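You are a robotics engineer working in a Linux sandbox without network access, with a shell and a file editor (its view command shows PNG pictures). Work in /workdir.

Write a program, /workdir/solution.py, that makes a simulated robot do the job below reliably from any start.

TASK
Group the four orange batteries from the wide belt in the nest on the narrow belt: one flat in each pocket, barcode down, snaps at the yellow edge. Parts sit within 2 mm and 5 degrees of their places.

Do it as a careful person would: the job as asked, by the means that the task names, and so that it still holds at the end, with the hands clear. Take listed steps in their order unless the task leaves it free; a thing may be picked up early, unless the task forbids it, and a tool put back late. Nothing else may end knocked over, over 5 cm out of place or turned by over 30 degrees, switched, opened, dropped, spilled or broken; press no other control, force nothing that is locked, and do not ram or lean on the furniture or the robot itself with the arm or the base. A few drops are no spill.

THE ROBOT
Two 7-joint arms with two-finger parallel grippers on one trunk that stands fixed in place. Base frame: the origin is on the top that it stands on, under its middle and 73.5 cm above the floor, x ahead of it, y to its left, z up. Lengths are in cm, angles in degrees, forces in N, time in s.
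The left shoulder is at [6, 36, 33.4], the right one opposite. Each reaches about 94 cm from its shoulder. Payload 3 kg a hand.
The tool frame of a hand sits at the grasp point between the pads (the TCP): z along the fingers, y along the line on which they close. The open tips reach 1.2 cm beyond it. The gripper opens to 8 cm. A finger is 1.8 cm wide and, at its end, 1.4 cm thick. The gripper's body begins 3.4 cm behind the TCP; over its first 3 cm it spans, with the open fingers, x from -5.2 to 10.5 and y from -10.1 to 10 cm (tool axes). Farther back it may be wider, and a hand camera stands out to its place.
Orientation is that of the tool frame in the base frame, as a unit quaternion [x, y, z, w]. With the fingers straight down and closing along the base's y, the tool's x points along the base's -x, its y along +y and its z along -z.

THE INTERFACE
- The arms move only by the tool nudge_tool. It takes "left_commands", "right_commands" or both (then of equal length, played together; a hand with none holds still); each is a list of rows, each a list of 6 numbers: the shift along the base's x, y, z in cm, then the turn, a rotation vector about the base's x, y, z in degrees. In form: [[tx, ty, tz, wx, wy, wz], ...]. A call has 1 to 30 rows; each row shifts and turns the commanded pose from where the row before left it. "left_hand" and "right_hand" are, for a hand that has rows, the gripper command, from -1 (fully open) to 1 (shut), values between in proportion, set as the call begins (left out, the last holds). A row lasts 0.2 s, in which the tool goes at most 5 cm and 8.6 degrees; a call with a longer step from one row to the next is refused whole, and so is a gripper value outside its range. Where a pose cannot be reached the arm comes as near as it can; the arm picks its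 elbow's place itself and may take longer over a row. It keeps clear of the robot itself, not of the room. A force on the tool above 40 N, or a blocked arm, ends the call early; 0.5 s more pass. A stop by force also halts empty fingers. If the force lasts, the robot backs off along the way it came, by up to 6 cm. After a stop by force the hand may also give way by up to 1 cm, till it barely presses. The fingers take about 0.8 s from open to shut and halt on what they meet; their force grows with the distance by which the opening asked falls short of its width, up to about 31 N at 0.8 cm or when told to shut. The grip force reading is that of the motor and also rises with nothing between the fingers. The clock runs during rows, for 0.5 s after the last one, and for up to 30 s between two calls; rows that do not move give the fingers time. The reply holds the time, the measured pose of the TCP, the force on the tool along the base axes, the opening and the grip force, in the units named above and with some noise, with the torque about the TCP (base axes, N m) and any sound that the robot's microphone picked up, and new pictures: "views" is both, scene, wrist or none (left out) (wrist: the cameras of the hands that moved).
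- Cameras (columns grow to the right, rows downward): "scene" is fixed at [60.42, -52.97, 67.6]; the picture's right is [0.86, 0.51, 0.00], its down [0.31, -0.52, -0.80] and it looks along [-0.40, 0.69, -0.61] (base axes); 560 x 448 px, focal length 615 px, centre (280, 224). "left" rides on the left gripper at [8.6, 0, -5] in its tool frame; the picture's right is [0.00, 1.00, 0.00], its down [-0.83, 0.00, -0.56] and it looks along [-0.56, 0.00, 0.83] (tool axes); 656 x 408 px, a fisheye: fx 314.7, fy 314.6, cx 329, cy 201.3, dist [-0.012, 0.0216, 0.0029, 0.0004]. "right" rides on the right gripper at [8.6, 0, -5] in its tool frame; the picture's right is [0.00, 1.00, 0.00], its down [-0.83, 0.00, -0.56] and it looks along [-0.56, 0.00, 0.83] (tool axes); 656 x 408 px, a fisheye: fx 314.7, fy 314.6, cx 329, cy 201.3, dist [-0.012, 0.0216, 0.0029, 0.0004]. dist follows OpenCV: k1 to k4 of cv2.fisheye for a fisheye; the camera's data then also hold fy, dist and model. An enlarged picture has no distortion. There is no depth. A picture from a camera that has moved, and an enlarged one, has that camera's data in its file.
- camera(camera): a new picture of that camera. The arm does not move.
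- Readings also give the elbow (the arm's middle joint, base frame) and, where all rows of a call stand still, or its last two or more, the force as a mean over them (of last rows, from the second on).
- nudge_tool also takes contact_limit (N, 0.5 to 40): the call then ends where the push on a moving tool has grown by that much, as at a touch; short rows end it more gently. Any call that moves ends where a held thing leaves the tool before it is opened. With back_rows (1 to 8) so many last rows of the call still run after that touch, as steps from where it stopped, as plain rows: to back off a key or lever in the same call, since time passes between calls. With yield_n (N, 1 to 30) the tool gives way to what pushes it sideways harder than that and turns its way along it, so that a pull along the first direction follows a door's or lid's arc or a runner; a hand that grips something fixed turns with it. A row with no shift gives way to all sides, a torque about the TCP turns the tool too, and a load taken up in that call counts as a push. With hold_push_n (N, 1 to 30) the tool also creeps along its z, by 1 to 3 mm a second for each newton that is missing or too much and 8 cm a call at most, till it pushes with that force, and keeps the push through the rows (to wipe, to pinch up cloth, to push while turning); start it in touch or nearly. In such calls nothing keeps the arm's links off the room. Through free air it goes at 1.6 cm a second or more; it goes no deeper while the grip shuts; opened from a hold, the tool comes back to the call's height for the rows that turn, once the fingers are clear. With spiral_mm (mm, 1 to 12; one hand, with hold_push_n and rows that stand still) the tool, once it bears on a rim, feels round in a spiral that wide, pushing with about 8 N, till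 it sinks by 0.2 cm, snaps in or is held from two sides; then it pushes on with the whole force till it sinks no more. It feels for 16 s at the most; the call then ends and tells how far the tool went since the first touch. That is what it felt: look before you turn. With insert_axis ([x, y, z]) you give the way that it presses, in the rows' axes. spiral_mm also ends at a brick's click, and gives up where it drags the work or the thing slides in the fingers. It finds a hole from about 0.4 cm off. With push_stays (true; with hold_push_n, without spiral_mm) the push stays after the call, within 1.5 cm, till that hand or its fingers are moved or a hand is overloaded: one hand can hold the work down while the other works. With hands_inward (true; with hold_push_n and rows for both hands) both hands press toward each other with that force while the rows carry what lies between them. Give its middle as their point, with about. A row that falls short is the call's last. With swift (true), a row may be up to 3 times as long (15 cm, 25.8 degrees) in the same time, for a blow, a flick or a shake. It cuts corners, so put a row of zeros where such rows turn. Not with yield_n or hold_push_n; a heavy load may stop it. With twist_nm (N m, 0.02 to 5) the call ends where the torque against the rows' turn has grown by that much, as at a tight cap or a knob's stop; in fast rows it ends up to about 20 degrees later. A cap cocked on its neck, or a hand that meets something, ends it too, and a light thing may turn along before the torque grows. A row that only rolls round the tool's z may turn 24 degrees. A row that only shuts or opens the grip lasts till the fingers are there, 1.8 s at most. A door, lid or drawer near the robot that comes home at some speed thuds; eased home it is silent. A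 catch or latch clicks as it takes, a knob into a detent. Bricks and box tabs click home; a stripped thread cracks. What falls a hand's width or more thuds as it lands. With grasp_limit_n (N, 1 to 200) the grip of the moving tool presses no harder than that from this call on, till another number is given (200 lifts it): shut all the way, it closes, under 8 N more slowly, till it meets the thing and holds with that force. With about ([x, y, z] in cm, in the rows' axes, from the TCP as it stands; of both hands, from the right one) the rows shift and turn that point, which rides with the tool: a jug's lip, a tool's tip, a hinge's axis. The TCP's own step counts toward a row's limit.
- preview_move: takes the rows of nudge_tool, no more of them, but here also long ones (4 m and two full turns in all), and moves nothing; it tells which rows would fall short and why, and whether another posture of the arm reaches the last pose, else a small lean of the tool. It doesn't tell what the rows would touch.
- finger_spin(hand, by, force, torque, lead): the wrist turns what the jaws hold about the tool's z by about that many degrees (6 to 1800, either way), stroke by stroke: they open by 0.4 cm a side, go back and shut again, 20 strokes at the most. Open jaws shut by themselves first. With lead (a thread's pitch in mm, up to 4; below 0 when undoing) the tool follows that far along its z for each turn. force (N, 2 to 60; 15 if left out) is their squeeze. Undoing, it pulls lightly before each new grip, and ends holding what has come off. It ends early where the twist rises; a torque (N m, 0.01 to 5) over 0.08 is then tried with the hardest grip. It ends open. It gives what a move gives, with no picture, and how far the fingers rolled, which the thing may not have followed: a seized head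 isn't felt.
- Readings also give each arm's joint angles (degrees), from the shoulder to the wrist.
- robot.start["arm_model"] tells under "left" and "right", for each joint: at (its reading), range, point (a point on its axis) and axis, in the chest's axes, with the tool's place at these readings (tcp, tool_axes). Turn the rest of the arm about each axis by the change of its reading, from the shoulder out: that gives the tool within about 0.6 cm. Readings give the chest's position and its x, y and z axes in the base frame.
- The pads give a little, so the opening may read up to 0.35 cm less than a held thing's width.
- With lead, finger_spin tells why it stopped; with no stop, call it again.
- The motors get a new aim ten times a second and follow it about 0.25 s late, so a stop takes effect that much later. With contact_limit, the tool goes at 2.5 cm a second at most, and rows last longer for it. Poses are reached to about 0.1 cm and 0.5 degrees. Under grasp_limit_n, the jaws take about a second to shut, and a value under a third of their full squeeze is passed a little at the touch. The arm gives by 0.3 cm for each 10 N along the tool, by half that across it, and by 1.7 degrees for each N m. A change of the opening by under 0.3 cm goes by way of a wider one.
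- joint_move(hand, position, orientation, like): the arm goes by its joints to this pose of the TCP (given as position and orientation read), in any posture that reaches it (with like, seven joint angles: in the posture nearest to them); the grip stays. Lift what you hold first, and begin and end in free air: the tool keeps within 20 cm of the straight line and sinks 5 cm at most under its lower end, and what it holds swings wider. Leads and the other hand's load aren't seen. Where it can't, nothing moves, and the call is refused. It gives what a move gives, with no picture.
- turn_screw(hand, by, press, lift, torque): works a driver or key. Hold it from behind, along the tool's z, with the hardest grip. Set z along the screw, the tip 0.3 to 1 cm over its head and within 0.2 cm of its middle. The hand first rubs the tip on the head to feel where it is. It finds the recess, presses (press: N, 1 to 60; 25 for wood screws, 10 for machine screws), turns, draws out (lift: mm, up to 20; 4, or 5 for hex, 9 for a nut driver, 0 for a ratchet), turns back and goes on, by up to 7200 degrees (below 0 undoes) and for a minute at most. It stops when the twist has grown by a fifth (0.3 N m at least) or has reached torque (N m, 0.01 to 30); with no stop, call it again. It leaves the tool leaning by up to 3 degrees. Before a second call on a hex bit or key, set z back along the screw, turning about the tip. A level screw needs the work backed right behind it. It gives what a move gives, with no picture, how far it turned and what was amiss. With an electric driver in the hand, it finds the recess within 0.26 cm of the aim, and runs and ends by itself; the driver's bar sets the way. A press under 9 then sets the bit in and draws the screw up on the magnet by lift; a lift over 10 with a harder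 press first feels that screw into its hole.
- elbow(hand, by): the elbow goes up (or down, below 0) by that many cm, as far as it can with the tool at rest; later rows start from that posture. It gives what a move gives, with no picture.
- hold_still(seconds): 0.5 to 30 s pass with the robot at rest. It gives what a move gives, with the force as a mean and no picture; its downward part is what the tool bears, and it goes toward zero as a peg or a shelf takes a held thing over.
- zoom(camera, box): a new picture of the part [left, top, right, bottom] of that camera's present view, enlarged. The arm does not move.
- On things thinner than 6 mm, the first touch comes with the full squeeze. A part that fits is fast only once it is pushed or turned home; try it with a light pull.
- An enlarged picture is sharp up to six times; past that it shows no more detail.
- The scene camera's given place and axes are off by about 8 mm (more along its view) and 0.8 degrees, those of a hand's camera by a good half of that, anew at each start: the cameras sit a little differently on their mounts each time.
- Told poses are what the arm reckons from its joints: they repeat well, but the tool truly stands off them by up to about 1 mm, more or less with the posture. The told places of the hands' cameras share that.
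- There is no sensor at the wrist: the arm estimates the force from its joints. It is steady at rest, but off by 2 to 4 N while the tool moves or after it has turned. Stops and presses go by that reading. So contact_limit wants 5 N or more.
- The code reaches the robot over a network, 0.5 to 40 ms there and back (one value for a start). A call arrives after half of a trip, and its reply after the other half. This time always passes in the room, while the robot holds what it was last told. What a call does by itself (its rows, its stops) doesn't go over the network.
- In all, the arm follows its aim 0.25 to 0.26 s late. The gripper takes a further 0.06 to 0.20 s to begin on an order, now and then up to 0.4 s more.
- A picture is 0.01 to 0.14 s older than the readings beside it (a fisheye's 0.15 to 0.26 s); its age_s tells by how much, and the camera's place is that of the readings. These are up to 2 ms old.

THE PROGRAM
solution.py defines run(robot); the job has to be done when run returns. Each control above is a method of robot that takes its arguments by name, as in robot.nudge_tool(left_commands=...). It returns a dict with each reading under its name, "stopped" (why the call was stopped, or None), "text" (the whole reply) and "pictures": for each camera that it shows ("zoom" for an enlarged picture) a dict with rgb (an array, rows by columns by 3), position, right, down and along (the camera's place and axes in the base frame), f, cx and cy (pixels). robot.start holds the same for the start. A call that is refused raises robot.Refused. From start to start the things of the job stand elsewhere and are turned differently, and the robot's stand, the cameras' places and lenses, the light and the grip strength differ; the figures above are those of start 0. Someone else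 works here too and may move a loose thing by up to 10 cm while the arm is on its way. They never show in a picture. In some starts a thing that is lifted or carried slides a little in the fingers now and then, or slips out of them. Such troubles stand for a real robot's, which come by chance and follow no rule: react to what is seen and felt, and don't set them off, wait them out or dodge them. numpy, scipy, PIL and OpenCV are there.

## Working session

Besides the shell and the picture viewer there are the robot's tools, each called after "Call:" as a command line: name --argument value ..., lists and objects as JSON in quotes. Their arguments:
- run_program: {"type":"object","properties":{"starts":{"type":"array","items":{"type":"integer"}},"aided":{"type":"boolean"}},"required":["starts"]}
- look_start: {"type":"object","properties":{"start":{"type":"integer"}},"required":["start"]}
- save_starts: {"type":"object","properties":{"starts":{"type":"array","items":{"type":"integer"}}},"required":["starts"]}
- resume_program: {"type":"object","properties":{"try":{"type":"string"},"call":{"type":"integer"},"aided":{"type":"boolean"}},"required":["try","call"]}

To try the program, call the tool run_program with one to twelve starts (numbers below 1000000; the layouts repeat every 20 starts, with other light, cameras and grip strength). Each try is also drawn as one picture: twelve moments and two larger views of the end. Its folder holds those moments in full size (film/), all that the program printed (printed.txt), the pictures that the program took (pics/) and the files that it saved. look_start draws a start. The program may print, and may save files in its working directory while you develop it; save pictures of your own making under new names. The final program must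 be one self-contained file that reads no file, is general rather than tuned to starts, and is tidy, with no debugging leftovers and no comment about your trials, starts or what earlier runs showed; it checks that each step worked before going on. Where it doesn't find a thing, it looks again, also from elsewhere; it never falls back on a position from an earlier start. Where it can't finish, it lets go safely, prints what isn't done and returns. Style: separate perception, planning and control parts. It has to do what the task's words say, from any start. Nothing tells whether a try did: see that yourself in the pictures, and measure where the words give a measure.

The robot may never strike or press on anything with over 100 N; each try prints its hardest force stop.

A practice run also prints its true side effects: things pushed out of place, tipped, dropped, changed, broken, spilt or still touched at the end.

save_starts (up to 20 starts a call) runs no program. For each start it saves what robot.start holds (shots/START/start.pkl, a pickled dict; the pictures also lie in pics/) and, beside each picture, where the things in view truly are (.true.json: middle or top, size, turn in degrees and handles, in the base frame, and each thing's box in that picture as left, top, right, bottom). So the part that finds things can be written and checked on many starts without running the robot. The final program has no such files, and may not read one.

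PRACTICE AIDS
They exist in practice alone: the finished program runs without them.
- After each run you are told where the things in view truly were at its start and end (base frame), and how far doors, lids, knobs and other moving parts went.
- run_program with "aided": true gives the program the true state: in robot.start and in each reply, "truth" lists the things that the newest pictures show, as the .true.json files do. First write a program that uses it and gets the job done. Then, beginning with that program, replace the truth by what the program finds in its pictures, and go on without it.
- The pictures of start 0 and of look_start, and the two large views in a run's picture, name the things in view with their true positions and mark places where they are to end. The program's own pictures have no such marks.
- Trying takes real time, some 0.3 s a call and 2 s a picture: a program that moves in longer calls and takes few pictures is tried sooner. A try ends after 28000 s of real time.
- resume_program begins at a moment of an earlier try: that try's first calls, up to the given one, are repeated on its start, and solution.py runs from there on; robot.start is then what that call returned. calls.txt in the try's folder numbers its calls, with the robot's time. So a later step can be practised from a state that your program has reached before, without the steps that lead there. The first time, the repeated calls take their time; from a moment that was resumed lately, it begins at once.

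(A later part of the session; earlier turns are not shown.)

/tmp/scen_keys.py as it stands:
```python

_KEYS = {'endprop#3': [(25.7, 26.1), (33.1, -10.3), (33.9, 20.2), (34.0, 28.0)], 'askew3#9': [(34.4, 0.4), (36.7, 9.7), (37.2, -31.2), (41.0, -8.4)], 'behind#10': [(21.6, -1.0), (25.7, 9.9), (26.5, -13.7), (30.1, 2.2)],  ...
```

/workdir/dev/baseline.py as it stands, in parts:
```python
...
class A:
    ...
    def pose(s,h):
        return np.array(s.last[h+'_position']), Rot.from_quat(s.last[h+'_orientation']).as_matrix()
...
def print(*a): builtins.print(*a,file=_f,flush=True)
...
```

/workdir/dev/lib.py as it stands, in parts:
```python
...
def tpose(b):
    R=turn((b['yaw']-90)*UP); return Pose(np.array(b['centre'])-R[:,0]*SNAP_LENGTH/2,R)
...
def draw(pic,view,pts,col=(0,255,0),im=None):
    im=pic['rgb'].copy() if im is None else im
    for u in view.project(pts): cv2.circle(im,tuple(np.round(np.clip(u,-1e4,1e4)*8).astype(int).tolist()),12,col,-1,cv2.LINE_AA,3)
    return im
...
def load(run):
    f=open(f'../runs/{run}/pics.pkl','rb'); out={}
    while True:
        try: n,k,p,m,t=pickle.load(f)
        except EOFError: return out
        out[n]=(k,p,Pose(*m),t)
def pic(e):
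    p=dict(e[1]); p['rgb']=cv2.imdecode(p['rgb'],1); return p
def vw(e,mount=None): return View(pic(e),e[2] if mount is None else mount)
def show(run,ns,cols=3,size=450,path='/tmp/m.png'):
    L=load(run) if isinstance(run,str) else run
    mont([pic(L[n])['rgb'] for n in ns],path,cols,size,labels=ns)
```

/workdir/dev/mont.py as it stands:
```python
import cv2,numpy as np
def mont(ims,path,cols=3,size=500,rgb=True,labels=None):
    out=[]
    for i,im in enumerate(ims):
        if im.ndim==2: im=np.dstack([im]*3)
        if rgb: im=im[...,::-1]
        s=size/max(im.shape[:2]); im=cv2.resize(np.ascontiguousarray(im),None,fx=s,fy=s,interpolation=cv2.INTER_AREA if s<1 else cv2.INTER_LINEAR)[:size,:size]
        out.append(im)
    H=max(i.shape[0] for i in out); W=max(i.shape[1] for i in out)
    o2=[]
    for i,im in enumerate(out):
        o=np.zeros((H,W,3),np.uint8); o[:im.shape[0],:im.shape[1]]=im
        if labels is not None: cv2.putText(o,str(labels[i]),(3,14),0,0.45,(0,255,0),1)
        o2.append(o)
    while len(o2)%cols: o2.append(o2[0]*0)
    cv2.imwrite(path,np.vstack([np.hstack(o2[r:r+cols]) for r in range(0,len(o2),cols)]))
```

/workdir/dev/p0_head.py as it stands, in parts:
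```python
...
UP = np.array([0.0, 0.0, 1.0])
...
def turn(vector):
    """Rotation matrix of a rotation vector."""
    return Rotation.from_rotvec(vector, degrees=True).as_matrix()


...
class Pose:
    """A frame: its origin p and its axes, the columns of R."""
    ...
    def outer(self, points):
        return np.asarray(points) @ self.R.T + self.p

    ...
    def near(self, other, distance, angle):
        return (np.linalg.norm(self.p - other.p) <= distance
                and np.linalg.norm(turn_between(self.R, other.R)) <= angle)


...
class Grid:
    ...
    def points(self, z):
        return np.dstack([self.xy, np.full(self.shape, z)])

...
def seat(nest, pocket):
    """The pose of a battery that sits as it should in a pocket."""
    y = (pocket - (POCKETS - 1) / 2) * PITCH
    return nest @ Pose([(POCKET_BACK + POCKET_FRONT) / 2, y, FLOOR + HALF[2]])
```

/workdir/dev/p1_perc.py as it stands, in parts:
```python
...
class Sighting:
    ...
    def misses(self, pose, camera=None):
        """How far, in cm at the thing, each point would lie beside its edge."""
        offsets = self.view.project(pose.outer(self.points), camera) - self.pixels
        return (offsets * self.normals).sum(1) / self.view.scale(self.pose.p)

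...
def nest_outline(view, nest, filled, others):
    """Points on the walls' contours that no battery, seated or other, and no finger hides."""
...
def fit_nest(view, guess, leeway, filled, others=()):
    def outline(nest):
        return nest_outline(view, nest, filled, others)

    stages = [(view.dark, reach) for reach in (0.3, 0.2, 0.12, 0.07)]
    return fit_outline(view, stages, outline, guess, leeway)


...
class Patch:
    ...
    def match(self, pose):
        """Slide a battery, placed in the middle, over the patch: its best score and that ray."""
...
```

```bash
cd /workdir/dev; cat p3_ctrl.py
```

```text
# ======================================================================================
# Control
# ======================================================================================

class Setback(Exception):
    """A step did not work out; the job goes on from a fresh look."""


def rows_through(start, poses):
    return [[*(after.p - before.p).tolist(), *turn_between(before.R, after.R).tolist()]
            for before, after in zip([start] + poses, poses)]


class Arm:
    """One arm with its gripper and its camera."""

    TRAVEL_HEIGHT = 14
    TOUCH = 8                               # N
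    PICTURE_AGE = 0.4                       # s, at most; a picture must show the arm at rest

    def __init__(self, robot, side):
        self.robot, self.side, self.readings = robot, side, robot.start
        self.kinematics = Kinematics(robot.start, side)
        self.lens = View(robot.start["pictures"][side])
        self.mount, self.calibrated, self.shut = Pose(), False, False
        self.outward = 1 if side == "left" else -1

    @property
    def tool(self):
        orientation = Rotation.from_quat(self.readings[self.side + "_orientation"])
        return Pose(self.readings[self.side + "_position"], orientation.as_matrix())

    @property
    def width(self):
        return self.readings[self.side + "_width"]

    @property
    def holding(self):
        return self.shut and self.width > 1

    def swings(self, goal):
        joints = np.radians(self.readings[self.side + "_joint angles"])
        return swings(self.kinematics, joints, self.tool, goal)

    def look(self):
        time.sleep(self.PICTURE_AGE)
        return View(self.robot.camera(camera=self.side)["pictures"][self.side], self.mount)

    def zoom(self, point, radius):
        """An enlarged view of what lies within a radius of a point."""
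        camera = self.tool @ HAND_CAMERA @ self.mount
        half = np.clip(1.1 * radius * self.lens.focal[0] / np.linalg.norm(point - camera.p),
                       25, self.lens.size.min() / 2)
        middle = np.clip(self.lens.project(point, camera), half, self.lens.size - half)
        box = [int(value) for value in (*(middle - half), *(middle + half))]
        time.sleep(self.PICTURE_AGE)
        return View(self.robot.zoom(camera=self.side, box=box)["pictures"]["zoom"], self.mount)

    def nudge(self, rows, **options):
        """Play rows; False if they were stopped."""
        self.readings = self.robot.nudge_tool(**{self.side + "_commands": rows}, **options)
        return not self.readings["stopped"]

    def set_opening(self, opening):
        self.shut = opening == 0
        self.nudge([[0] * 6], **{self.side + "_hand": float(1 - min(opening, 8) / 4)})

    def can_follow(self, poses):
        some = poses[::-1][::len(poses) // 30 + 1][::-1]
        reply = self.robot.preview_move(**{self.side + "_commands": rows_through(self.tool, some)})
        return "every row is in reach" in reply["text"]

    def follow(self, poses, **options):
        for first in range(0, len(poses), 30):
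            if not self.tool.near(poses[first], 4.9, 8.5):
                return False
            if not self.nudge(rows_through(self.tool, poses[first:first + 30]), **options):
                return False
        return self.tool.near(poses[-1], 0.6, 3)

    def line(self, goal, step=3.0, swing=None):
        tool = self.tool
        swing = wrap(tool_yaw(goal.R) - tool_yaw(tool.R)) if swing is None else swing
        return sweep([tool.p, goal.p], tool.R, goal.R, swing, step=step)

    def move(self, goal, step=3.0):
        return self.follow(self.line(goal, step))

    def feel_down(self, goal, step):
        """Move gently toward a goal; True if something was touched on the way."""
        self.follow(self.line(goal, step), contact_limit=self.TOUCH)
        return bool(self.readings["stopped"])

    def rise(self, height):
        """Draw the fingers out from among things and go up to at least a height."""
        if self.tool.p[2] < height - 0.5:
            out = above_grip(self.tool, min(2, height - self.tool.p[2]))
            top = np.r_[out.p[:2], height]
            self.follow(self.line(out, 0.7) + sweep([out.p, top], out.R, out.R, 0))

    def jump(self, goal):
        """Go by the joints into the planned posture for a pose."""
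        posture = self.kinematics.posture(goal)
        if posture is None:
            return False
        self.rise(self.TRAVEL_HEIGHT)
        try:
            self.readings = self.robot.joint_move(
                hand=self.side, position=goal.p.tolist(), like=np.degrees(posture).tolist(),
                orientation=Rotation.from_matrix(goal.R).as_quat().tolist())
        except self.robot.Refused:
            return False
        return self.tool.near(goal, 1, 4)

    def glide(self, goal):
        """Go in a straight line, if the whole of it is in reach."""
        for swing in self.swings(goal):
            poses = self.line(goal, 4.0, swing)
            if self.can_follow(poses):
                return self.follow(poses)
        return False

    def travel(self, goal):
        """Take the empty hand through free air to a pose above the things on the belts."""
        if self.tool.near(goal, 0.3, 2) or (self.tool.near(goal, 15, 45) and self.glide(goal)):
            return True
        if self.kinematics.posture(goal) is None:
            return False
        high = Pose([*goal.p[:2], max(goal.p[2], self.TRAVEL_HEIGHT)], goal.R)
        open_space = Pose([48, 14 * self.outward, 20], goal.R)
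        arrived = self.jump(high) or self.glide(high) or (
            self.jump(open_space) and (self.glide(high) or self.jump(high)))
        return arrived and (self.tool.near(goal, 0.3, 2) or self.glide(goal))

    def reach(self, goals):
        """Travel to the first of these poses that can be reached with ease."""
        return any(self.kinematics.strain(goal) < 30 and self.travel(goal) for goal in goals)

    def park(self):
        self.rise(self.TRAVEL_HEIGHT)
        return self.travel(Pose([56, 46 * self.outward, 30], tool_axes(0)))


class Job:
    """Looks, plans and acts, one battery at a time, till every pocket is seen to be filled."""

    ROUNDS = 45
    # Places to look down from: the arm, the camera's x and y, the tool's yaw, the height.
    NEST_STATIONS = (("right", 60, -4, 0, 36), ("right", 48, -4, 0, 36), ("right", 62, -25, 0, 36),
                     ("right", 60, -8, 170, 32), ("left", 62, 22, 0, 36), ("left", 45, 22, 0, 36))
    BELT_STATIONS = (("left", 40, 8, 0, 42), ("right", 62, -6, 0, 32), ("right", 36, -14, 0, 34),
                     ("right", 56, -34, 0, 36), ("left", 36, 14, 0, 34), ("left", 50, 46, 0, 40))
    # Looks at the nest: the tool's yaw and lean, the aim's offset along the row, the distance.
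    NEST_LOOKS = ((0, 28, 5, 27), (0, 5, -5, 20), (85, 12, 0, 24), (170, 15, 0, 22),
                  (130, 0, 3, 22), (45, 5, -3, 22), (-45, 15, 0, 22), (0, -5, 0, 24))

    def __init__(self, robot):
        self.arms = {side: Arm(robot, side) for side in ("left", "right")}
        self.arm = self.arms["right"]
        self.world, self.failures = World(), Counter()
        self.hold = None                    # the tool in the frame of the battery that it holds
        self.nest_confirmed = False
        self.refused = robot.Refused

    # ---- looking ---------------------------------------------------------------------

    def switch_to(self, side):
        if side != self.arm.side:
            self.arm.park()
            self.arm = self.arms[side]
        if self.nest_confirmed and not (self.arm.calibrated or self.calibrate(self.world.nest)):
            self.nest_confirmed = False
            raise Setback("the looks at the nest disagree")

    def stations(self, table):
        """Visit each station that can be reached."""
        for side, x, y, yaw, height in table:
            self.switch_to(side)
            if self.arm.travel(viewpoint(np.array([x, y, 0]), yaw, 34, height)):
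                yield

    def find_nest(self):
        world = self.world
        for _ in self.stations(self.NEST_STATIONS):
            arm, view = self.arm, self.arm.look()
            nest = match_nest(view, AREA, range(0, 360, 4))
            if nest and (arm.calibrated or self.calibrate(nest)):
                goals = (viewpoint(nest.p, yaw, lean, 28) for lean in (28, 12)
                         for yaw in (0, -170 * arm.outward))
                sighting = arm.reach(goals) and locate_nest(arm.zoom(nest.p + UP, 10.5), nest)
                if sighting:
                    world.nest, self.nest_confirmed = grounded(sighting), True
                    view.camera = view.told @ arm.mount
                    world.update(view)
                    return True
        return False

    def calibrate(self, nest):
        """Look at the nest from several sides to learn how the camera truly sits on the hand."""
        arm, sightings = self.arm, []
        for yaw, lean, offset, distance in self.NEST_LOOKS:
            aim = nest.outer([0, -arm.outward * offset, FLOOR])
            goal = viewpoint(aim, -arm.outward * yaw, lean, distance)
            sighting = arm.travel(goal) and locate_nest(arm.zoom(nest.p + UP, 10.5), nest)
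            if sighting:
                sightings.append(sighting)
                nest = grounded(sighting)
                mount = len(sightings) >= 4 and fit_mount(sightings[-4:])
                if mount:
                    arm.mount, arm.calibrated = mount, True
                    break
        return arm.calibrated

    def identify(self, spot):
        """Enlarge an orange spot and note the battery there; False if it stays unclear."""
        world, view = self.world, self.arm.zoom(spot, 5)
        battery = locate_battery(view, spot, world.batteries(), world.over_nest(spot))
        if battery is None or not is_unmistakable(view, battery):
            return False
        world.loose.append(battery)
        return True

    def examine(self, spot):
        """Go and look at an unclear spot from up to three sides."""
        goals = [viewpoint(spot, yaw, lean, 24) for yaw in range(0, 360, 60) for lean in (10, -15)]
        goals = [goal for goal in goals if self.arm.kinematics.strain(goal) < 30]
        return any(self.arm.travel(goal) and self.identify(spot)
                   for goal in goals[::len(goals) // 3 + 1])

    def scan(self):
        """Update the world from where the camera is; returns the spots that stay unclear."""
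        world, view, unclear = self.world, self.arm.look(), []
        world.update(view)
        while True:
            spots = [spot for spot in orange_spots(view, world.batteries())
                     if all(np.linalg.norm(spot - other) > 1 for other in unclear)]
            if not spots or len(world.batteries()) >= POCKETS:
                return unclear
            if not (view.shows(spots[0] + 0.6 * CORNERS).all() and self.identify(spots[0])):
                unclear.append(spots[0])

    def search(self):
        """Look from place to place till all four batteries are accounted for."""
        for _ in self.stations(self.BELT_STATIONS):
            for spot in self.scan():
                if len(self.world.batteries()) < POCKETS:
                    self.examine(spot)
            if len(self.world.batteries()) >= POCKETS:
                return

    def inspect(self, pocket):
        """Look down on a pocket and note whether a battery is properly seated in it."""
        arm, world = self.arm, self.world
        place = seat(world.nest, pocket)
        world.filled.discard(pocket)
        goals = (viewpoint(place.p, yaw, lean, 19) for lean in (30, 15)
                 for yaw in (tool_yaw(arm.tool.R), 0, -170 * arm.outward))
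        if not arm.reach(goals):
            raise Setback("found no place from which to look into a pocket")
        view = arm.zoom(place.p, 5)
        self.follow_nest(view, world.filled | {pocket})
        if is_seated(view, world.nest, pocket):
            world.filled.add(pocket)
            world.loose = [other for other in world.loose if not other.near(place, 1.5, 180)]
        return pocket in world.filled

    def follow_nest(self, view, filled, held=()):
        """Keep track of the loose nest in a close view."""
        nest = track_nest(view, self.world.nest, filled, [*self.world.loose, *held])
        if nest is None:
            self.nest_confirmed = False
            raise Setback("the nest is no longer where it was")
        self.world.nest = nest

    # ---- handling --------------------------------------------------------------------

    def replace(self, battery, seen):
        """Note where a battery was seen now; None if it was not."""
        self.world.loose = [other for other in self.world.loose if other is not battery]
        if seen is None:
            raise Setback("a battery is no longer where it was")
        self.world.loose.append(seen)
        return seen

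    def approach(self, battery, grip):
        """Hover over a battery and see that the grip still suits it; returns its pose."""
        arm, world = self.arm, self.world
        was_clear = grip.clearance(world, battery) > 0
        if not arm.travel(hover_pose(battery @ grip.hold)):
            raise Setback("found no way to a battery")
        arm.set_opening(grip.opening)
        world.update(arm.look())
        view, in_nest = arm.zoom(battery.p, 4.5), world.over_nest(battery.p)
        seen = locate_battery(view, battery.p, world.batteries(battery), in_nest)
        if seen is None or not is_unmistakable(view, seen):
            seen = follow_battery(view, battery, in_nest)
        if not self.replace(battery, seen).near(battery, 1.5, 12):
            raise Setback("a battery lies otherwise than before")
        if was_clear and grip.clearance(world, seen) < -0.1:
            raise Setback("the fingers have no room beside a battery")
        return seen

    def pick(self, battery, grip):
        arm, world = self.arm, self.world
        if not arm.can_follow(arm.line(battery @ grip.hold)):
            raise Setback("a battery is out of reach that way")
        for height in (2.5, 0):
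            goal = above_grip(battery @ grip.hold, height)
            if (not arm.move(goal)) if height else arm.feel_down(goal, 0.5):
                raise Setback("the fingers were stopped on their way down")
            view = arm.zoom(battery.p, 3.3)
            battery = self.replace(battery, follow_battery(view, battery, world.over_nest(battery.p)))
        if not arm.tool.near(battery @ grip.hold, 0.5, 6):
            raise Setback("a battery is not squarely between the fingers")
        self.hold = battery.inverse() @ arm.tool
        world.loose.remove(battery)
        arm.set_opening(0)
        if abs(arm.width - grip.width + 0.1) > 0.35:
            arm.set_opening(grip.opening)
            raise Setback("the fingers did not close on a battery as planned")
        lift = max(CARRY_HEIGHT - battery.p[2] + resting_height(battery.R), 2.5)
        self.check_carried(arm.move(above_grip(arm.tool, lift), 1.0))
        self.see_held()

    def check_carried(self, arrived=True):
        if not self.arm.holding or "left the tool" in (self.arm.readings["stopped"] or ""):
            raise Setback("a battery slipped out of the fingers")
        if not arrived:
            raise Setback("the arm was stopped while carrying")

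    def see_held(self, radius=3.3):
        """Measure how the battery sits in the fingers; returns the view and its pose."""
        expected = self.arm.tool @ self.hold.inverse()
        view = self.arm.zoom(expected.p, radius)
        battery = held_battery(view, expected)
        if battery is None:
            raise Setback("no battery shows between the fingers")
        self.hold = battery.inverse() @ self.arm.tool
        return view, battery

    def carry(self, goal, entry=None):
        """Carry the battery low to above a goal, by way of an entry point; False if out of reach."""
        arm, heights = self.arm, self.world.heights()
        start, end = arm.tool, goal.p if entry is None else entry
        if self.world.over_nest(start.p, 2) and entry is not None:
            track = np.array([start.p[:2], goal.p[:2]])
        else:
            track = np.vstack([belt_route(heights, arm.kinematics, start.p, end), goal.p[:2]])
        tallest = ndimage.maximum_filter(heights, round(8 / AREA.step))[AREA.cells(track)].max()
        hang = max(tool.p[2] - (tool @ self.hold.inverse()).outer(CORNERS)[:, 2].min()
                   for tool in (start, goal))
        level = max(CARRY_HEIGHT, tallest + 0.4) + hang
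        arm.rise(level)
        self.check_carried()
        track = np.c_[track, np.full(len(track), level)]
        for swing, when in itertools.product(arm.swings(goal), ((0, 0.85), (0.55, 1), (0, 0.4))):
            poses = sweep(track, start.R, goal.R, swing, when)
            if arm.can_follow(poses):
                self.check_carried(arm.follow(poses))
                return True
        return False

    def insert(self):
        """Carry the battery to a free pocket, lower it in by sight and touch, and let go."""
        arm, world = self.arm, self.world
        _, pocket = choose_pocket(world, arm.kinematics, self.hold)
        goal = pocket is not None and seat(world.nest, pocket) @ self.hold
        if not (goal and self.carry(goal, goal.p - 7.5 * world.nest.R[:, 0])):
            raise Setback("found no way to a free pocket")
        # Only the black walls have a lead-in, so the aim keeps a little away from the yellow one.
        for setback in (0.07, 0.12, 0.02, 0.17):
            for _ in range(4):
                view, battery = self.see_held(5.5)
                self.follow_nest(view, world.filled, [battery])
                place = seat(world.nest, pocket)
                aim = place @ Pose([-setback, 0, WALL_TOP - FLOOR + 0.3])
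                error = aim.inner(battery.p)
                if battery.near(aim, 0.2, 1.2) and np.abs(error[:2]).max() < 0.07:
                    break
                self.check_carried(arm.move(aim @ self.hold, 0.5))
            arm.feel_down(aim.moved(-1.5 * UP) @ self.hold, 0.15)
            self.check_carried()
            _, battery = self.see_held()
            if battery.p[2] - place.p[2] < 0.17 and battery.near(place, 0.4, 4):
                break
            self.check_carried(arm.move(arm.tool.moved((aim.p[2] - battery.p[2]) * UP), 0.5))
        else:
            self.nest_confirmed = False
            raise Setback("a battery does not go down into its pocket")
        self.let_go(0.4)
        if not self.inspect(pocket):
            raise Setback("a battery does not sit properly in its pocket")

    def set_down(self):
        """Lay the held battery on free belt, where it can be gripped anew."""
        arm = self.arm
        arm.rise(CARRY_HEIGHT + 2.5)
        for goal in set_down_poses(self.world, arm.kinematics, self.hold, arm.tool)[:24:3]:
            if self.carry(goal):
                break
        self.lower_and_let_go()

    def lower_and_let_go(self):
        arm = self.arm
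        underside = (arm.tool @ self.hold.inverse()).outer(CORNERS)[:, 2].min()
        arm.feel_down(arm.tool.moved(-(underside + 0.4) * UP), 0.3)
        self.let_go(1.6)

    def let_go(self, wider):
        arm, held = self.arm, self.arm.width
        for opening in held + wider + np.array([0, 0, 0.4]):
            if arm.width < held + 0.25:
                arm.set_opening(opening)
        arm.rise(11)

    # ---- the job ---------------------------------------------------------------------

    def take_next(self):
        """Bring one battery into a pocket, or a step nearer to that; False if there is no way."""
        world = self.world
        for pocket, battery in itertools.product(range(POCKETS), world.loose):
            if battery.near(seat(world.nest, pocket), 0.7, 8) and self.inspect(pocket):
                return True
        side_costs = {side: 10 * (arm is not self.arm) + 10 * (not arm.calibrated)
                      for side, arm in self.arms.items()}
        arms = {side: arm.kinematics for side, arm in self.arms.items()}
        choice = choose_grip(world, arms, side_costs, self.failures)
        if choice is None:
            return False
        battery, grip = choice
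        self.failures.update([grip.name, grip.name[:5]])
        self.switch_to(grip.side)
        self.pick(self.approach(battery, grip), grip)
        if grip.fits_pocket:
            self.insert()
        else:
            self.set_down()
            self.look_around()
        return True

    def look_around(self):
        """Look at the belt under the hand."""
        tool = self.arm.tool
        goal = viewpoint(np.r_[tool.p[:2], 0], tool_yaw(tool.R), 15, 26)
        if self.arm.kinematics.strain(goal) > 30 or not self.arm.glide(goal):
            self.arm.rise(Arm.TRAVEL_HEIGHT)
        self.scan()

    def recover(self):
        """Empty the hand, lift it clear and see how things lie now."""
        arm = self.arm
        if arm.shut:
            arm.nudge([[0] * 6] * 3)
        if arm.holding:
            self.set_down()
        arm.shut = False
        arm.rise(11)
        if self.nest_confirmed and len(self.world.batteries()) < POCKETS:
            self.look_around()

    def work(self):
        """Returns None when the job is done, else what stands in the way."""
        world, unsettled = self.world, False
        if not self.arms["left"].park():
            self.arms["right"].park()
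            self.arms["left"].park()
        for attempt in range(self.ROUNDS):
            try:
                if unsettled:
                    self.recover()
                    unsettled = False
                if not (self.nest_confirmed or self.find_nest()):
                    return "the nest was not found"
                if attempt == 0:            # the empty nest is the best target for calibration
                    self.switch_to("left")
                if len(world.batteries()) < POCKETS:
                    self.search()
                if len(world.filled) == POCKETS:
                    if all([self.inspect(pocket) for pocket in range(POCKETS)]):
                        return None
                elif not self.take_next():
                    return "no further orange battery was found within reach"
            except (Setback, self.refused) as setback:
                print(f"Setback: {setback}.")
                unsettled = True
        return "too many attempts failed"

    def clear_hands(self):
        if self.arm.holding:
            try:
                self.set_down()
            except (Setback, self.refused):
                self.lower_and_let_go()
        self.arm.park()


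def run(robot):
    job = Job(robot)
    try:
        obstacle = job.work()
    finally:
        job.clear_hands()
    if obstacle is None:
        print("Done: all four batteries are seated in the nest.")
    else:
        missing = POCKETS - len(job.world.filled)
        print(f"Not done: {missing} of the {POCKETS} pockets lack a seated battery; {obstacle}.")
```

```bash
cd /workdir/dev; cat lib.py; echo ------; cat debug_tail.py; echo -----; cat scen.py; echo ----; cat scen_tail.py; cat t_nest.py; ls /workdir /workdir/*/ | head -80
```

```text
import pickle,glob,time,sys
for f in ['p0_head.py','p1_perc.py']+sorted(glob.glob('p1b*.py'))+sorted(glob.glob('p2*.py')): exec(compile(open(f).read(),f,'exec'))
from mont import mont
np.set_printoptions(precision=2,suppress=True,linewidth=160)
def tpose(b):
    R=turn((b['yaw']-90)*UP); return Pose(np.array(b['centre'])-R[:,0]*SNAP_LENGTH/2,R)
def tnest(L):
    return [x for l in L for x in l[4] if 'nest' in x['name']][0]
def tcp(st,h): return Pose(st[h+'_position'],Rotation.from_quat(st[h+'_orientation']).as_matrix())
def draw(pic,view,pts,col=(0,255,0),im=None):
    im=pic['rgb'].copy() if im is None else im
    for u in view.project(pts): cv2.circle(im,tuple(np.round(np.clip(u,-1e4,1e4)*8).astype(int).tolist()),12,col,-1,cv2.LINE_AA,3)
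    return im
def box(im,v,p,col=(0,255,0)):
    c=v.project(p.outer(CORNERS)).round().astype(int)
    for i in range(8):
        for k in (1,2,4):
            if not i&k: cv2.line(im,tuple(c[i].tolist()),tuple(c[i|k].tolist()),col,1,cv2.LINE_AA)
    a=v.project(p.outer([[0,0,.85],[3,0,.85],[0,0,2]])).round().astype(int).tolist()
    cv2.line(im,a[0],a[1],(255,0,0),2); cv2.line(im,a[0],a[2],(0,0,255),2); return im
AREA_=Grid((2,-65),(85,80),0.25)
def load(run):
    f=open(f'../runs/{run}/pics.pkl','rb'); out={}
    while True:
        try: n,k,p,m,t=pickle.load(f)
        except EOFError: return out
        out[n]=(k,p,Pose(*m),t)
def pic(e):
    p=dict(e[1]); p['rgb']=cv2.imdecode(p['rgb'],1); return p
def vw(e,mount=None): return View(pic(e),e[2] if mount is None else mount)
def show(run,ns,cols=3,size=450,path='/tmp/m.png'):
    L=load(run) if isinstance(run,str) else run
    mont([pic(L[n])['rgb'] for n in ns],path,cols,size,labels=ns)
------


# ---- dev instrumentation -------------------------------------------------------------
import pickle, time, traceback, builtins, functools
np.set_printoptions(precision=2, suppress=True, linewidth=200)
_S = {}
def _fmt(x):
    if isinstance(x, Pose): return f"<{x.p} yaw {heading(x.R[:,0]):.1f} z{x.R[2]}>"
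    if isinstance(x, Sighting): return f"S({_fmt(x.pose)} q{x.quality:.2f} n{x.sought})"
    if isinstance(x, Grip): return f"Grip({[float(v) if not isinstance(v,str) else v for v in x.name]} open {x.opening:.1f} at {x.hold.p})"
    if isinstance(x, (list, tuple)): return "[" + ", ".join(_fmt(v) for v in x[:6]) + "]"
    if isinstance(x, (View, World, Job, Arm, Kinematics, dict, Grid)): return "."
    if isinstance(x, float): return f"{x:.2f}"
    return str(x)[:80]
def _log(*a): builtins.print(f"{_S['n']:4d} {_S['clock']:6.1f}", " " * _S['depth'], *a, file=_S['f'], flush=True)
def _wrap(f, name, enter=False):
    @functools.wraps(f)
    def g(*a, **k):
        t = time.process_time()
        if enter: _log(">", name, _fmt(a[1:]))
        _S['depth'] += 1
        try: r = f(*a, **k)
        except Exception as e:
            _S['depth'] -= 1; _log("!", name, repr(e)); raise
        _S['depth'] -= 1
        if not enter: _log(name, _fmt([x for x in a if isinstance(x,(Pose,np.ndarray,int))][:2]), "->", _fmt(r), f"{time.process_time()-t:.1f}s")
        return r
    return g
for _n in "locate_nest track_nest locate_battery follow_battery choose_grip orange_spots".split(): globals()[_n] = _wrap(globals()[_n], _n)
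for _n in "find_nest calibrate examine search inspect approach pick carry insert set_down recover look_around".split(): setattr(Job, _n, _wrap(getattr(Job, _n), _n, True))
for _n in "travel".split(): setattr(Arm, _n, _wrap(getattr(Arm, _n), _n))
_fm = fit_mount
def fit_mount(S):
    m = _fm(S)
    if m is None: _log("MOUNT None"); return m
    out = []
    for s in S:
        c = s.view.camera; s.view.camera = s.view.told @ m; out.append(grounded(locate_nest(s.view, s.pose)).p[:2]); s.view.camera = c
    _log("MOUNT", m.p, turn_between(np.eye(3), m.R), np.mean(out, 0), np.ptp(out, axis=0)); return m
_is = is_seated
def is_seated(view, nest, k):
    r = _is(view, nest, k); s = fit_battery(view, seat(nest, k), PROPPED, above=HIDDEN_BY_WALLS); e = seat(nest, k).inverse() @ s.pose
    _log("SEATED", r, k, e.p, turn_between(np.eye(3), e.R), round(s.quality, 2), round(credit(s), 2)); return r
_sh = Job.see_held
def _see(self, radius=3.3):
    v, b = _sh(self, radius); n = self.world.nest; k = int(np.clip(round(n.inner(b.p)[1] / PITCH + 1.5), 0, 3)); e = seat(n, k).inverse() @ b
    _log("HELD", radius, "hold", self.hold.p, round(float(label_up_lean(self.hold)), 1), "err", e.p, turn_between(np.eye(3), e.R), round(fit_battery(v, b, GRIPPED, v.tool.R, HIDDEN_BY_WALLS).quality, 2)); return v, b
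Job.see_held = _see
class _Robot:
    def __init__(s, r): s.r = r; s.start = r.start; s.Refused = r.Refused
    def __getattr__(s, name):
        def call(**k):
            _S['n'] += 1
            try: r = getattr(s.r, name)(**k)
            except s.Refused as e: _log("REFUSED", name, e); raise
            _S['clock'] = r.get('clock', _S['clock'])
            if name in ('camera', 'zoom'):
                p = dict(list(r['pictures'].values())[0]); p['rgb'] = cv2.imencode('.png', p['rgb'])[1]; m = _S['job'].arms[k['camera']].mount
                pickle.dump((_S['n'], k, p, (m.p, m.R), r.get('truth')), _S['p']); _S['p'].flush()
            elif name == 'preview_move':
                if 'every row' not in r['text']: _log("PREVIEW", r['text'][:200].replace("\n", " "))
            elif name == 'nudge_tool':
                h = 'left' if 'left_commands' in k else 'right'; rows = np.array(k[h + '_commands']); last = _S.get('last', s.start)
                _log("nudge", h[0], len(rows), rows.sum(0), "at", r[h + '_position'], "miss", np.array(r[h + '_position']) - last[h + '_position'] - rows.sum(0)[:3], "w", r[h + '_width'], "F", r[h + '_contact_force'], (r['stopped'] or '')[:90])
            if 'left_position' in r: _S['last'] = r
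            return r
        return call
_ji = Job.__init__
def _init(self, robot): _ji(self, robot); _S['job'] = self
Job.__init__ = _init
_run = run
def run(robot):
    _S.clear(); _S.update(n=0, clock=0., depth=0, f=open('mylog.txt', 'w'), p=open('pics.pkl', 'wb'))
    try: _run(_Robot(robot))
    except Exception: _log(traceback.format_exc()); print(traceback.format_exc()[-600:])
    _log("END cpu", time.process_time())
-----
"""usage: python scen.py LAYOUT=scenario ...  -> builds solution.py with a test harness that first messes things up"""
import json,glob,sys,os
keys={}
for a in sys.argv[1:]:
    s,name=a.split('='); pts=set()
    for f in glob.glob(f'/workdir/shots/{int(s)%20}/pics/*.true.json'):
        t=json.load(open(f)); t=t if isinstance(t,list) else t.get('things',t)
        pts|={tuple(b['centre'][:2]) for b in t if 'rechargeable' in b['name']}
    keys[name+'#'+s]=sorted(pts)
open('/tmp/scen_keys.py','w').write(f'\n_KEYS = {keys}\n')
os.system('./build.sh debug_tail.py /tmp/scen_keys.py scen_tail.py')
----
# name: (filled before, kind, offset in the seat's frame, rotation)
_SCEN = dict(
    between=(0, 'drop', (0, 2.1, 1.2), (0, 0, 0)),
    sideprop=(1, 'drop', (0, 0.7, 1.2), (0, 0, 0)),
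    endprop=(2, 'drop', (-1.0, 0, 1.2), (0, 0, 0)),
    frontprop=(3, 'drop', (0.6, 0, 1.2), (0, 0, 0)),
    askew=(0, 'drop', (0, 0.5, 1.5), (0, 0, 40)),
    askew3=(3, 'drop', (0, 0.2, 2.2), (0, 0, 25)),
    backward=(1, 'drop', (0.1, 0, 0.9), (0, 0, 180)),
    stacked=(2, 'drop', (0, -3.5, 2.2), (0, 0, 10)),
    leaning=(1, 'drop', (0, -1.8, 2.2), (0, 0, 0)),
    behind=(1, 'drop', (-3.8, 0, 2.2), (0, 0, 0)),
    behind2=(2, 'drop', (-5.5, 0, 2.2), (0, 0, 0)),
    ondark=(0, 'drop', (-16, 0, 2.2), (0, 0, 30)),
    onside=(0, 'roll', 1, None), flipped=(0, 'roll', 2, None),
    shove=(2, 'shove', None, None))
_insert, _take_next = Job.insert, Job.take_next
def _messy_insert(self):
    n, kind, offset, rotation = _S['scen']; world, arm = self.world, self.arm
    if kind != 'drop' or len(world.filled) != n: return _insert(self)
    _, pocket = choose_pocket(world, arm.kinematics, self.hold)
    inward = np.sign(pocket - np.mean(list(world.filled))) if world.filled else np.sign(1.5 - pocket)
    goal = seat(world.nest, pocket) @ Pose(np.multiply(offset, [1, inward or 1, 1]), turn(rotation)) @ self.hold
    if not self.carry(goal): return _insert(self)
    self.see_held(); arm.move(goal, 0.5); self.check_carried(); _S['scen'] = (0, None, 0, 0); _log("SCENARIO DONE")
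    arm.set_opening(3.3); arm.shut = True; arm.rise(7); arm.set_opening(0)
    raise Setback("TEST drop")
def _messy_next(self):
    n, kind, count, _ = _S['scen']; world = self.world
    if kind == 'roll' and len(world.filled) == n:
        best = None
        for b in world.loose:
            if _S.get('rolled') is not None and np.linalg.norm(b.p - _S['rolled']) > 5: continue
            for side, arm in self.arms.items():
                for sign in (1, -1):
                    c, tool, opening = finger_places(b, world.heights(b), 0, sign * b.R[:, 0], 42, False); hold = b.inverse() @ tool
                    R = tool_axes(tool_yaw(tool.R), -22) @ hold.R.T; goal = Pose([*b.p[:2], resting_height(R)], R) @ hold
                    c += 1000 * R[2, 2] + sum(arm.kinematics.strain(x) for x in (tool, hover_pose(tool), goal))
                    if best is None or c < best[0]: best = c, b, Grip(side, 0, hold, opening, False, ()), goal
        _, b, grip, goal = best; self.switch_to(grip.side); self.pick(self.approach(b, grip), grip); self.carry(goal); self.lower_and_let_go()
        _S['rolled'] = b.p; _S['scen'] = (n, kind if count > 1 else None, count - 1, 0); _log("SCENARIO roll"); self.look_around(); return True
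    if kind == 'shove' and len(world.filled) == n:
        arm = self.arm; p = world.nest.outer([0.8, 10.8 * arm.outward, 1.6]); goal = Pose(p, tool_axes(0))
        arm.travel(goal.moved(6 * UP)); arm.set_opening(0.5); arm.move(goal, 1); arm.move(goal.moved([0, -3.5 * arm.outward, 0]), 0.5); arm.move(arm.tool.moved([0, arm.outward, 0])); arm.rise(11)
        _S['scen'] = (0, None, 0, 0); _log("SCENARIO shove")
    return _take_next(self)
Job.insert, Job.take_next = _messy_insert, _messy_next
_run2 = run
def run(robot):
    here = np.array([b['centre'][:2] for b in robot.start['truth'] if 'rechargeable' in b['name']])
    name = min(_KEYS, key=lambda k: np.linalg.norm(here[:, None] - np.array(_KEYS[k])[None], axis=-1).min(1).sum())
    print("scenario", name); _clear = dict(scen=_SCEN[name.split('#')[0]]); init = Job.__init__
    def with_scen(self, r): init(self, r); _S.update(_clear)
    Job.__init__ = with_scen; _run2(robot)
from lib import *
import sys,os
for d in sorted(glob.glob(f'../runs/{sys.argv[1]}_start*')):
    L=load(os.path.basename(d)); last=None; out=[]; dark={}; moved={}
    for n,e in L.items():
        for b in e[3] or []:
            if 'nest' in b['name']:
                s=(*b['centre'][:2],b['yaw'])
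                if s!=last: out.append(f"{n}:{s}")
                last=s
    print(os.path.basename(d),*out)
/workdir:
dev
pics
runs
shots
solution.py
start0

/workdir/dev/:
base.py
baseline.py
build.sh
debug_tail.py
e1.py
e2.py
e3.py
e4.py
e5.py
e6.py
e7.py
e8.py
kin.py
lib.py
m0.npy
meas.py
mkset.py
mont.py
mounts.pkl
p0_head.py
p1_perc.py
p2_plan.py
p3_ctrl.py
rep.sh
scen.py
scen_tail.py
sub.py
t0.py
t1.py
t_a.py
t_b.py
t_c.py
t_cal.py
t_d.py
t_drift.py
t_e.py
t_far.py
t_far2.py
t_fit.py
t_ins.py
t_jit.py
t_jit2.py
t_loc.py
t_map.py
t_map2.py
t_model.py
t_nest.py
t_plan.py
t_set.py
t_stats.py
tr.sh

/workdir/pics/:
e0.png
e1.png
e2.png
fit.png
held0.png
odd.png
room.png
scenes0.png
scenes1.png

/workdir/runs/:
002_start1
003_start0
004_start0
005_start2
006_start0
006_start1
007_start12
```

```bash
cd /workdir/dev; grep -n -E "track_nest|SEATED|inspect" ../runs/015_start15/mylog.txt | cut -c1-220 | sed -n 1,60p; cat > t_tr.py <<'E'
from lib import *
L=load('015_start15')
for n in (243,298):
    e=L[n]; print(n,[ (b['name'][:10],b['centre'],b['yaw']) for b in e[3]])
show(L,[243,298],2,640)
E
python t_tr.py
```

```text
72:  53   67.7   track_nest [<[63.88  9.43  0.  ] yaw -0.0 z[0. 0. 1.]>] -> <[63.81  9.44  0.  ] yaw -0.1 z[0. 0. 1.]> 0.2s
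75:  55   69.5   track_nest [<[63.81  9.44  0.  ] yaw -0.1 z[0. 0. 1.]>] -> <[63.86  9.51  0.  ] yaw -0.1 z[0. 0. 1.]> 0.2s
80:  59   76.1   > inspect [3]
83:  62   77.9    track_nest [<[63.86  9.51  0.  ] yaw -0.1 z[0. 0. 1.]>] -> <[63.86  9.53  0.  ] yaw 0.1 z[0. 0. 1.]> 0.2s
84:  62   77.9    SEATED True 3 [ 0.05 -0.    0.05] [ 0.23 -0.28 -0.41] 1.0 0.83
104:  80   98.5   track_nest [<[63.86  9.53  0.  ] yaw 0.1 z[0. 0. 1.]>] -> <[63.79  9.51  0.  ] yaw 0.2 z[0. 0. 1.]> 0.2s
107:  82  100.3   track_nest [<[63.79  9.51  0.  ] yaw 0.2 z[0. 0. 1.]>] -> <[63.77  9.52  0.  ] yaw 0.2 z[0. 0. 1.]> 0.2s
112:  86  106.5   > inspect [2]
115:  89  108.0    track_nest [<[63.77  9.52  0.  ] yaw 0.2 z[0. 0. 1.]>] -> <[63.81  9.51  0.  ] yaw 0.1 z[0. 0. 1.]> 0.2s
116:  89  108.0    SEATED True 2 [-0.06 -0.03  0.11] [0.64 0.83 0.05] 1.0 0.9
171: 135  159.4   track_nest [<[63.81  9.51  0.  ] yaw 0.1 z[0. 0. 1.]>] -> None 0.3s
214: 169  205.3   track_nest [<[63.72  6.8   0.  ] yaw -0.8 z[0. 0. 1.]>] -> <[63.64  6.86  0.  ] yaw -0.8 z[0. 0. 1.]> 0.2s
217: 171  207.0   track_nest [<[63.64  6.86  0.  ] yaw -0.8 z[0. 0. 1.]>] -> <[63.62  6.91  0.  ] yaw -0.7 z[0. 0. 1.]> 0.2s
220: 173  208.4   track_nest [<[63.62  6.91  0.  ] yaw -0.7 z[0. 0. 1.]>] -> <[63.66  6.88  0.  ] yaw -0.7 z[0. 0. 1.]> 0.1s
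225: 177  214.9   > inspect [1]
228: 180  216.6    track_nest [<[63.66  6.88  0.  ] yaw -0.7 z[0. 0. 1.]>] -> <[63.65  6.85  0.  ] yaw -0.8 z[0. 0. 1.]> 0.2s
229: 180  216.6    SEATED True 1 [-0.07 -0.02  0.12] [0.6  1.09 0.16] 1.0 0.9
294: 234  273.7   track_nest [<[63.65  6.85  0.  ] yaw -0.8 z[0. 0. 1.]>] -> <[63.64  6.81  0.  ] yaw -0.9 z[0. 0. 1.]> 0.1s
297: 236  275.2   track_nest [<[63.64  6.81  0.  ] yaw -0.9 z[0. 0. 1.]>] -> <[63.66  6.78  0.  ] yaw -0.9 z[0. 0. 1.]> 0.1s
302: 240  281.9   > inspect [0]
305: 243  283.4    track_nest [<[63.66  6.78  0.  ] yaw -0.9 z[0. 0. 1.]>] -> <[62.99  6.86  0.  ] yaw -0.4 z[0. 0. 1.]> 0.2s
306: 243  283.4    SEATED False 0 [-0.38 -0.01  0.24] [ 0.31 -0.35 -0.53] 0.55 0.1
357: 287  326.2   track_nest [<[62.99  6.86  0.  ] yaw -0.4 z[0. 0. 1.]>] -> <[63.72  6.86  0.  ] yaw -0.9 z[0. 0. 1.]> 0.1s
360: 289  328.0   track_nest [<[63.72  6.86  0.  ] yaw -0.9 z[0. 0. 1.]>] -> <[63.77  6.89  0.  ] yaw -0.9 z[0. 0. 1.]> 0.2s
365: 293  334.8   > inspect [0]
369: 298  340.6    track_nest [<[63.77  6.89  0.  ] yaw -0.9 z[0. 0. 1.]>] -> <[63.   6.9  0. ] yaw -0.4 z[0. 0. 1.]> 0.2s
370: 298  340.6    SEATED False 0 [-0.42 -0.04  0.22] [ 0.38 -0.36 -0.45] 0.55 0.1
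422: 343  386.3   track_nest [<[63.   6.9  0. ] yaw -0.4 z[0. 0. 1.]>] -> <[63.6   6.99  0.  ] yaw -0.4 z[0. 0. 1.]> 0.1s
425: 345  387.8   track_nest [<[63.6   6.99  0.  ] yaw -0.4 z[0. 0. 1.]>] -> <[63.63  6.98  0.  ] yaw -0.7 z[0. 0. 1.]> 0.1s
430: 349  394.5   > inspect [0]
433: 352  396.4    track_nest [<[63.63  6.98  0.  ] yaw -0.7 z[0. 0. 1.]>] -> <[63.63  6.93  0.  ] yaw -0.8 z[0. 0. 1.]> 0.2s
434: 352  396.4    SEATED True 0 [-0.01  0.02  0.08] [0.53 0.65 0.23] 1.0 0.9
435: 352  396.4  > inspect [0]
437: 353  396.4   track_nest [<[63.63  6.93  0.  ] yaw -0.8 z[0. 0. 1.]>] -> <[63.66  6.93  0.  ] yaw -0.8 z[0. 0. 1.]> 0.2s
438: 353  396.4   SEATED True 0 [-0.01  0.01  0.1 ] [0.26 0.77 0.21] 1.0 0.9
439: 353  396.4  > inspect [1]
442: 356  398.9   track_nest [<[63.66  6.93  0.  ] yaw -0.8 z[0. 0. 1.]>] -> <[63.67  6.92  0.  ] yaw -0.8 z[0. 0. 1.]> 0.2s
443: 356  398.9   SEATED True 1 [-0.04  0.06  0.09] [ 0.59  0.69 -0.08] 1.0 0.9
444: 356  398.9  > inspect [2]
447: 359  400.6   track_nest [<[63.67  6.92  0.  ] yaw -0.8 z[0. 0. 1.]>] -> <[63.67  6.91  0.  ] yaw -0.8 z[0. 0. 1.]> 0.2s
448: 359  400.6   SEATED True 2 [-0.06  0.05  0.09] [ 0.56  0.9  -0.02] 1.0 0.9
449: 359  400.6  > inspect [3]
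452: 362  402.2   track_nest [<[63.67  6.91  0.  ] yaw -0.8 z[0. 0. 1.]>] -> <[63.61  6.96  0.  ] yaw -0.9 z[0. 0. 1.]> 0.2s
453: 362  402.2   SEATED True 3 [0.01 0.03 0.03] [ 0.27  0.08 -0.04] 1.0 0.9
243 [('rechargeab', [63.7, 9.1, 2.0], 89.0), ('rechargeab', [63.8, 13.2, 2.0], 89.0), ('rechargeab', [63.6, 0.6, 2.0], 89.0), ('rechargeab', [63.6, 4.9, 2.0], 89.0), ('grouping n', [63.6, 6.9, 0.9], 89.0), ('block batt', [71.3, 0.4, 0.9], 90.0), ('block batt', [71.1, -2.4, 0.9], 90.0), ('block batt', [71.3, 3.2, 0.9], 91.0), ('block batt', [71.2, 6.0, 0.9], 90.0), ('block batt', [47.9, -3.0, 0.9], 84.0), ('block batt', [47.5, -5.8, 0.9], 84.0), ('block batt', [71.5, -9.6, 0.9], 90.0), ('block batt', [47.3, -8.6, 0.9], 85.0), ('block batt', [47.4, 11.4, 0.9], 94.0), ('block batt', [71.4, 13.2, 0.9], 91.0), ('block batt', [71.4, -12.4, 0.9], 90.0)]
298 [('rechargeab', [63.7, 9.1, 2.0], 89.0), ('rechargeab', [63.8, 13.3, 2.0], 89.0), ('rechargeab', [63.5, 0.6, 2.0], 89.0), ('rechargeab', [63.6, 4.9, 2.0], 89.0), ('grouping n', [63.7, 6.9, 0.9], 89.0), ('block batt', [71.3, 0.4, 0.9], 90.0), ('block batt', [71.3, 3.2, 0.9], 91.0), ('block batt', [71.1, -2.4, 0.9], 90.0), ('block batt', [71.2, 6.0, 0.9], 90.0), ('block batt', [47.9, -3.0, 0.9], 84.0), ('block batt', [47.5, -5.8, 0.9], 84.0), ('block batt', [71.5, -9.6, 0.9], 90.0), ('block batt', [47.3, -8.6, 0.9], 85.0), ('block batt', [47.4, 11.4, 0.9], 94.0), ('block batt', [71.4, 13.2, 0.9], 91.0), ('block batt', [71.4, -12.4, 0.9], 90.0)]
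```

View /tmp/m.png

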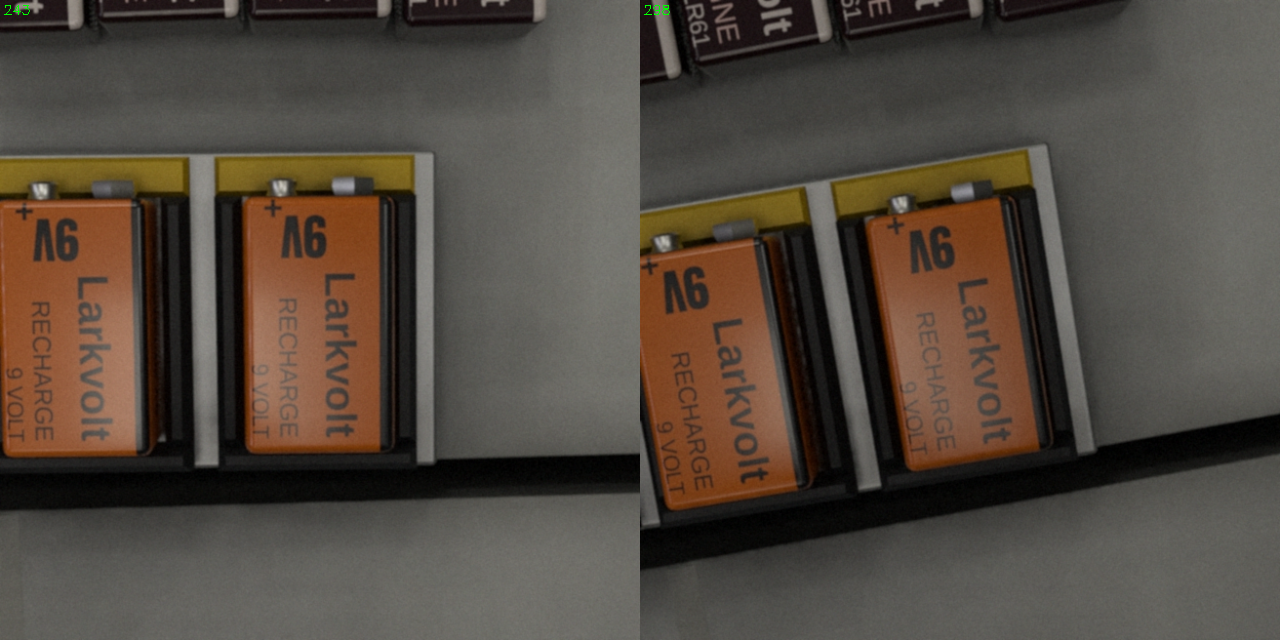

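```bash
cd /workdir/dev; cat > mk_tr.py <<'E'
from lib import *
import re,os
S=[]
for d in sorted(glob.glob('../runs/01[1-9]_start*')):
    r=os.path.basename(d)
    if not os.path.exists(d+'/pics.pkl'): continue
    L=load(r); insp=False
    for line in open(d+'/mylog.txt'):
        if '> inspect' in line: insp=True
        if '> insert' in line: insp=False
        m=re.match(r'\s*(\d+)\s+\S+\s+track_nest \[<\[(.*?)\] yaw (\S+)',line)
        if m:
            n=int(m[1]); e=L[n]
            if not e[3]: continue
            prior=Pose([float(x) for x in m[2].split()],turn(float(m[3])*UP))
            t=[b for b in e[3] if 'nest' in b['name']]
            if not t: continue
            t=t[0]; tn=Pose([*t['centre'][:2],0],turn((t['yaw']-90)*UP))
            B=[tpose(b) for b in e[3] if 'recharg' in b['name']]
            filled={k for k in range(4) if any(b.near(seat(tn,k),0.4,180) for b in B)}
            others=[b for b in B if not any(b.near(seat(tn,k),0.4,180) for k in filled)]
            S.append((r,n,insp,e[1],(e[2].p,e[2].R),(prior.p,prior.R),(tn.p,tn.R),filled,[(b.p,b.R) for b in others]))
pickle.dump(S,open('/tmp/tr.pkl','wb')); print(len(S))
E
python mk_tr.py; cat > t_tr.py <<'E'
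from lib import *
S=pickle.load(open('/tmp/tr.pkl','rb'))
ims=[]
for r,n,insp,p,m,prior,tn,filled,others in S:
    if r=='015_start15' and n in (243,298,352):
        e=(None,p,Pose(*m)); v=vw(e); others=[Pose(*o) for o in others]
        for x in (0,-0.4):
            s=fit_nest(v,Pose(*prior)@Pose([x,0,0]),(1,1,0.02,0.05,0.05,0.3),filled,others)
            print(n,x,s.pose.p,round(s.quality,2),s.sought)
            im=draw(pic(e),v,s.pose.outer(nest_outline(v,s.pose,filled,others)[0]),(255,0,0))
            ims.append(draw(None,v,s.pose.outer(s.points[np.abs(s.misses(s.pose))<0.04]),im=im))
mont(ims,'/tmp/m.png',2,520)
E
python t_tr.py; nproc
```

```text
643
243 0 [63.7   6.85  0.01] 0.75 55
243 -0.4 [62.99  6.86  0.  ] 0.84 55
298 0 [63.69  6.89  0.01] 0.72 58
298 -0.4 [63.    6.9   0.01] 0.8 59
352 0 [63.63  6.92  0.01] 1.0 55
352 -0.4 [62.96  6.93  0.  ] 0.71 55
2
```

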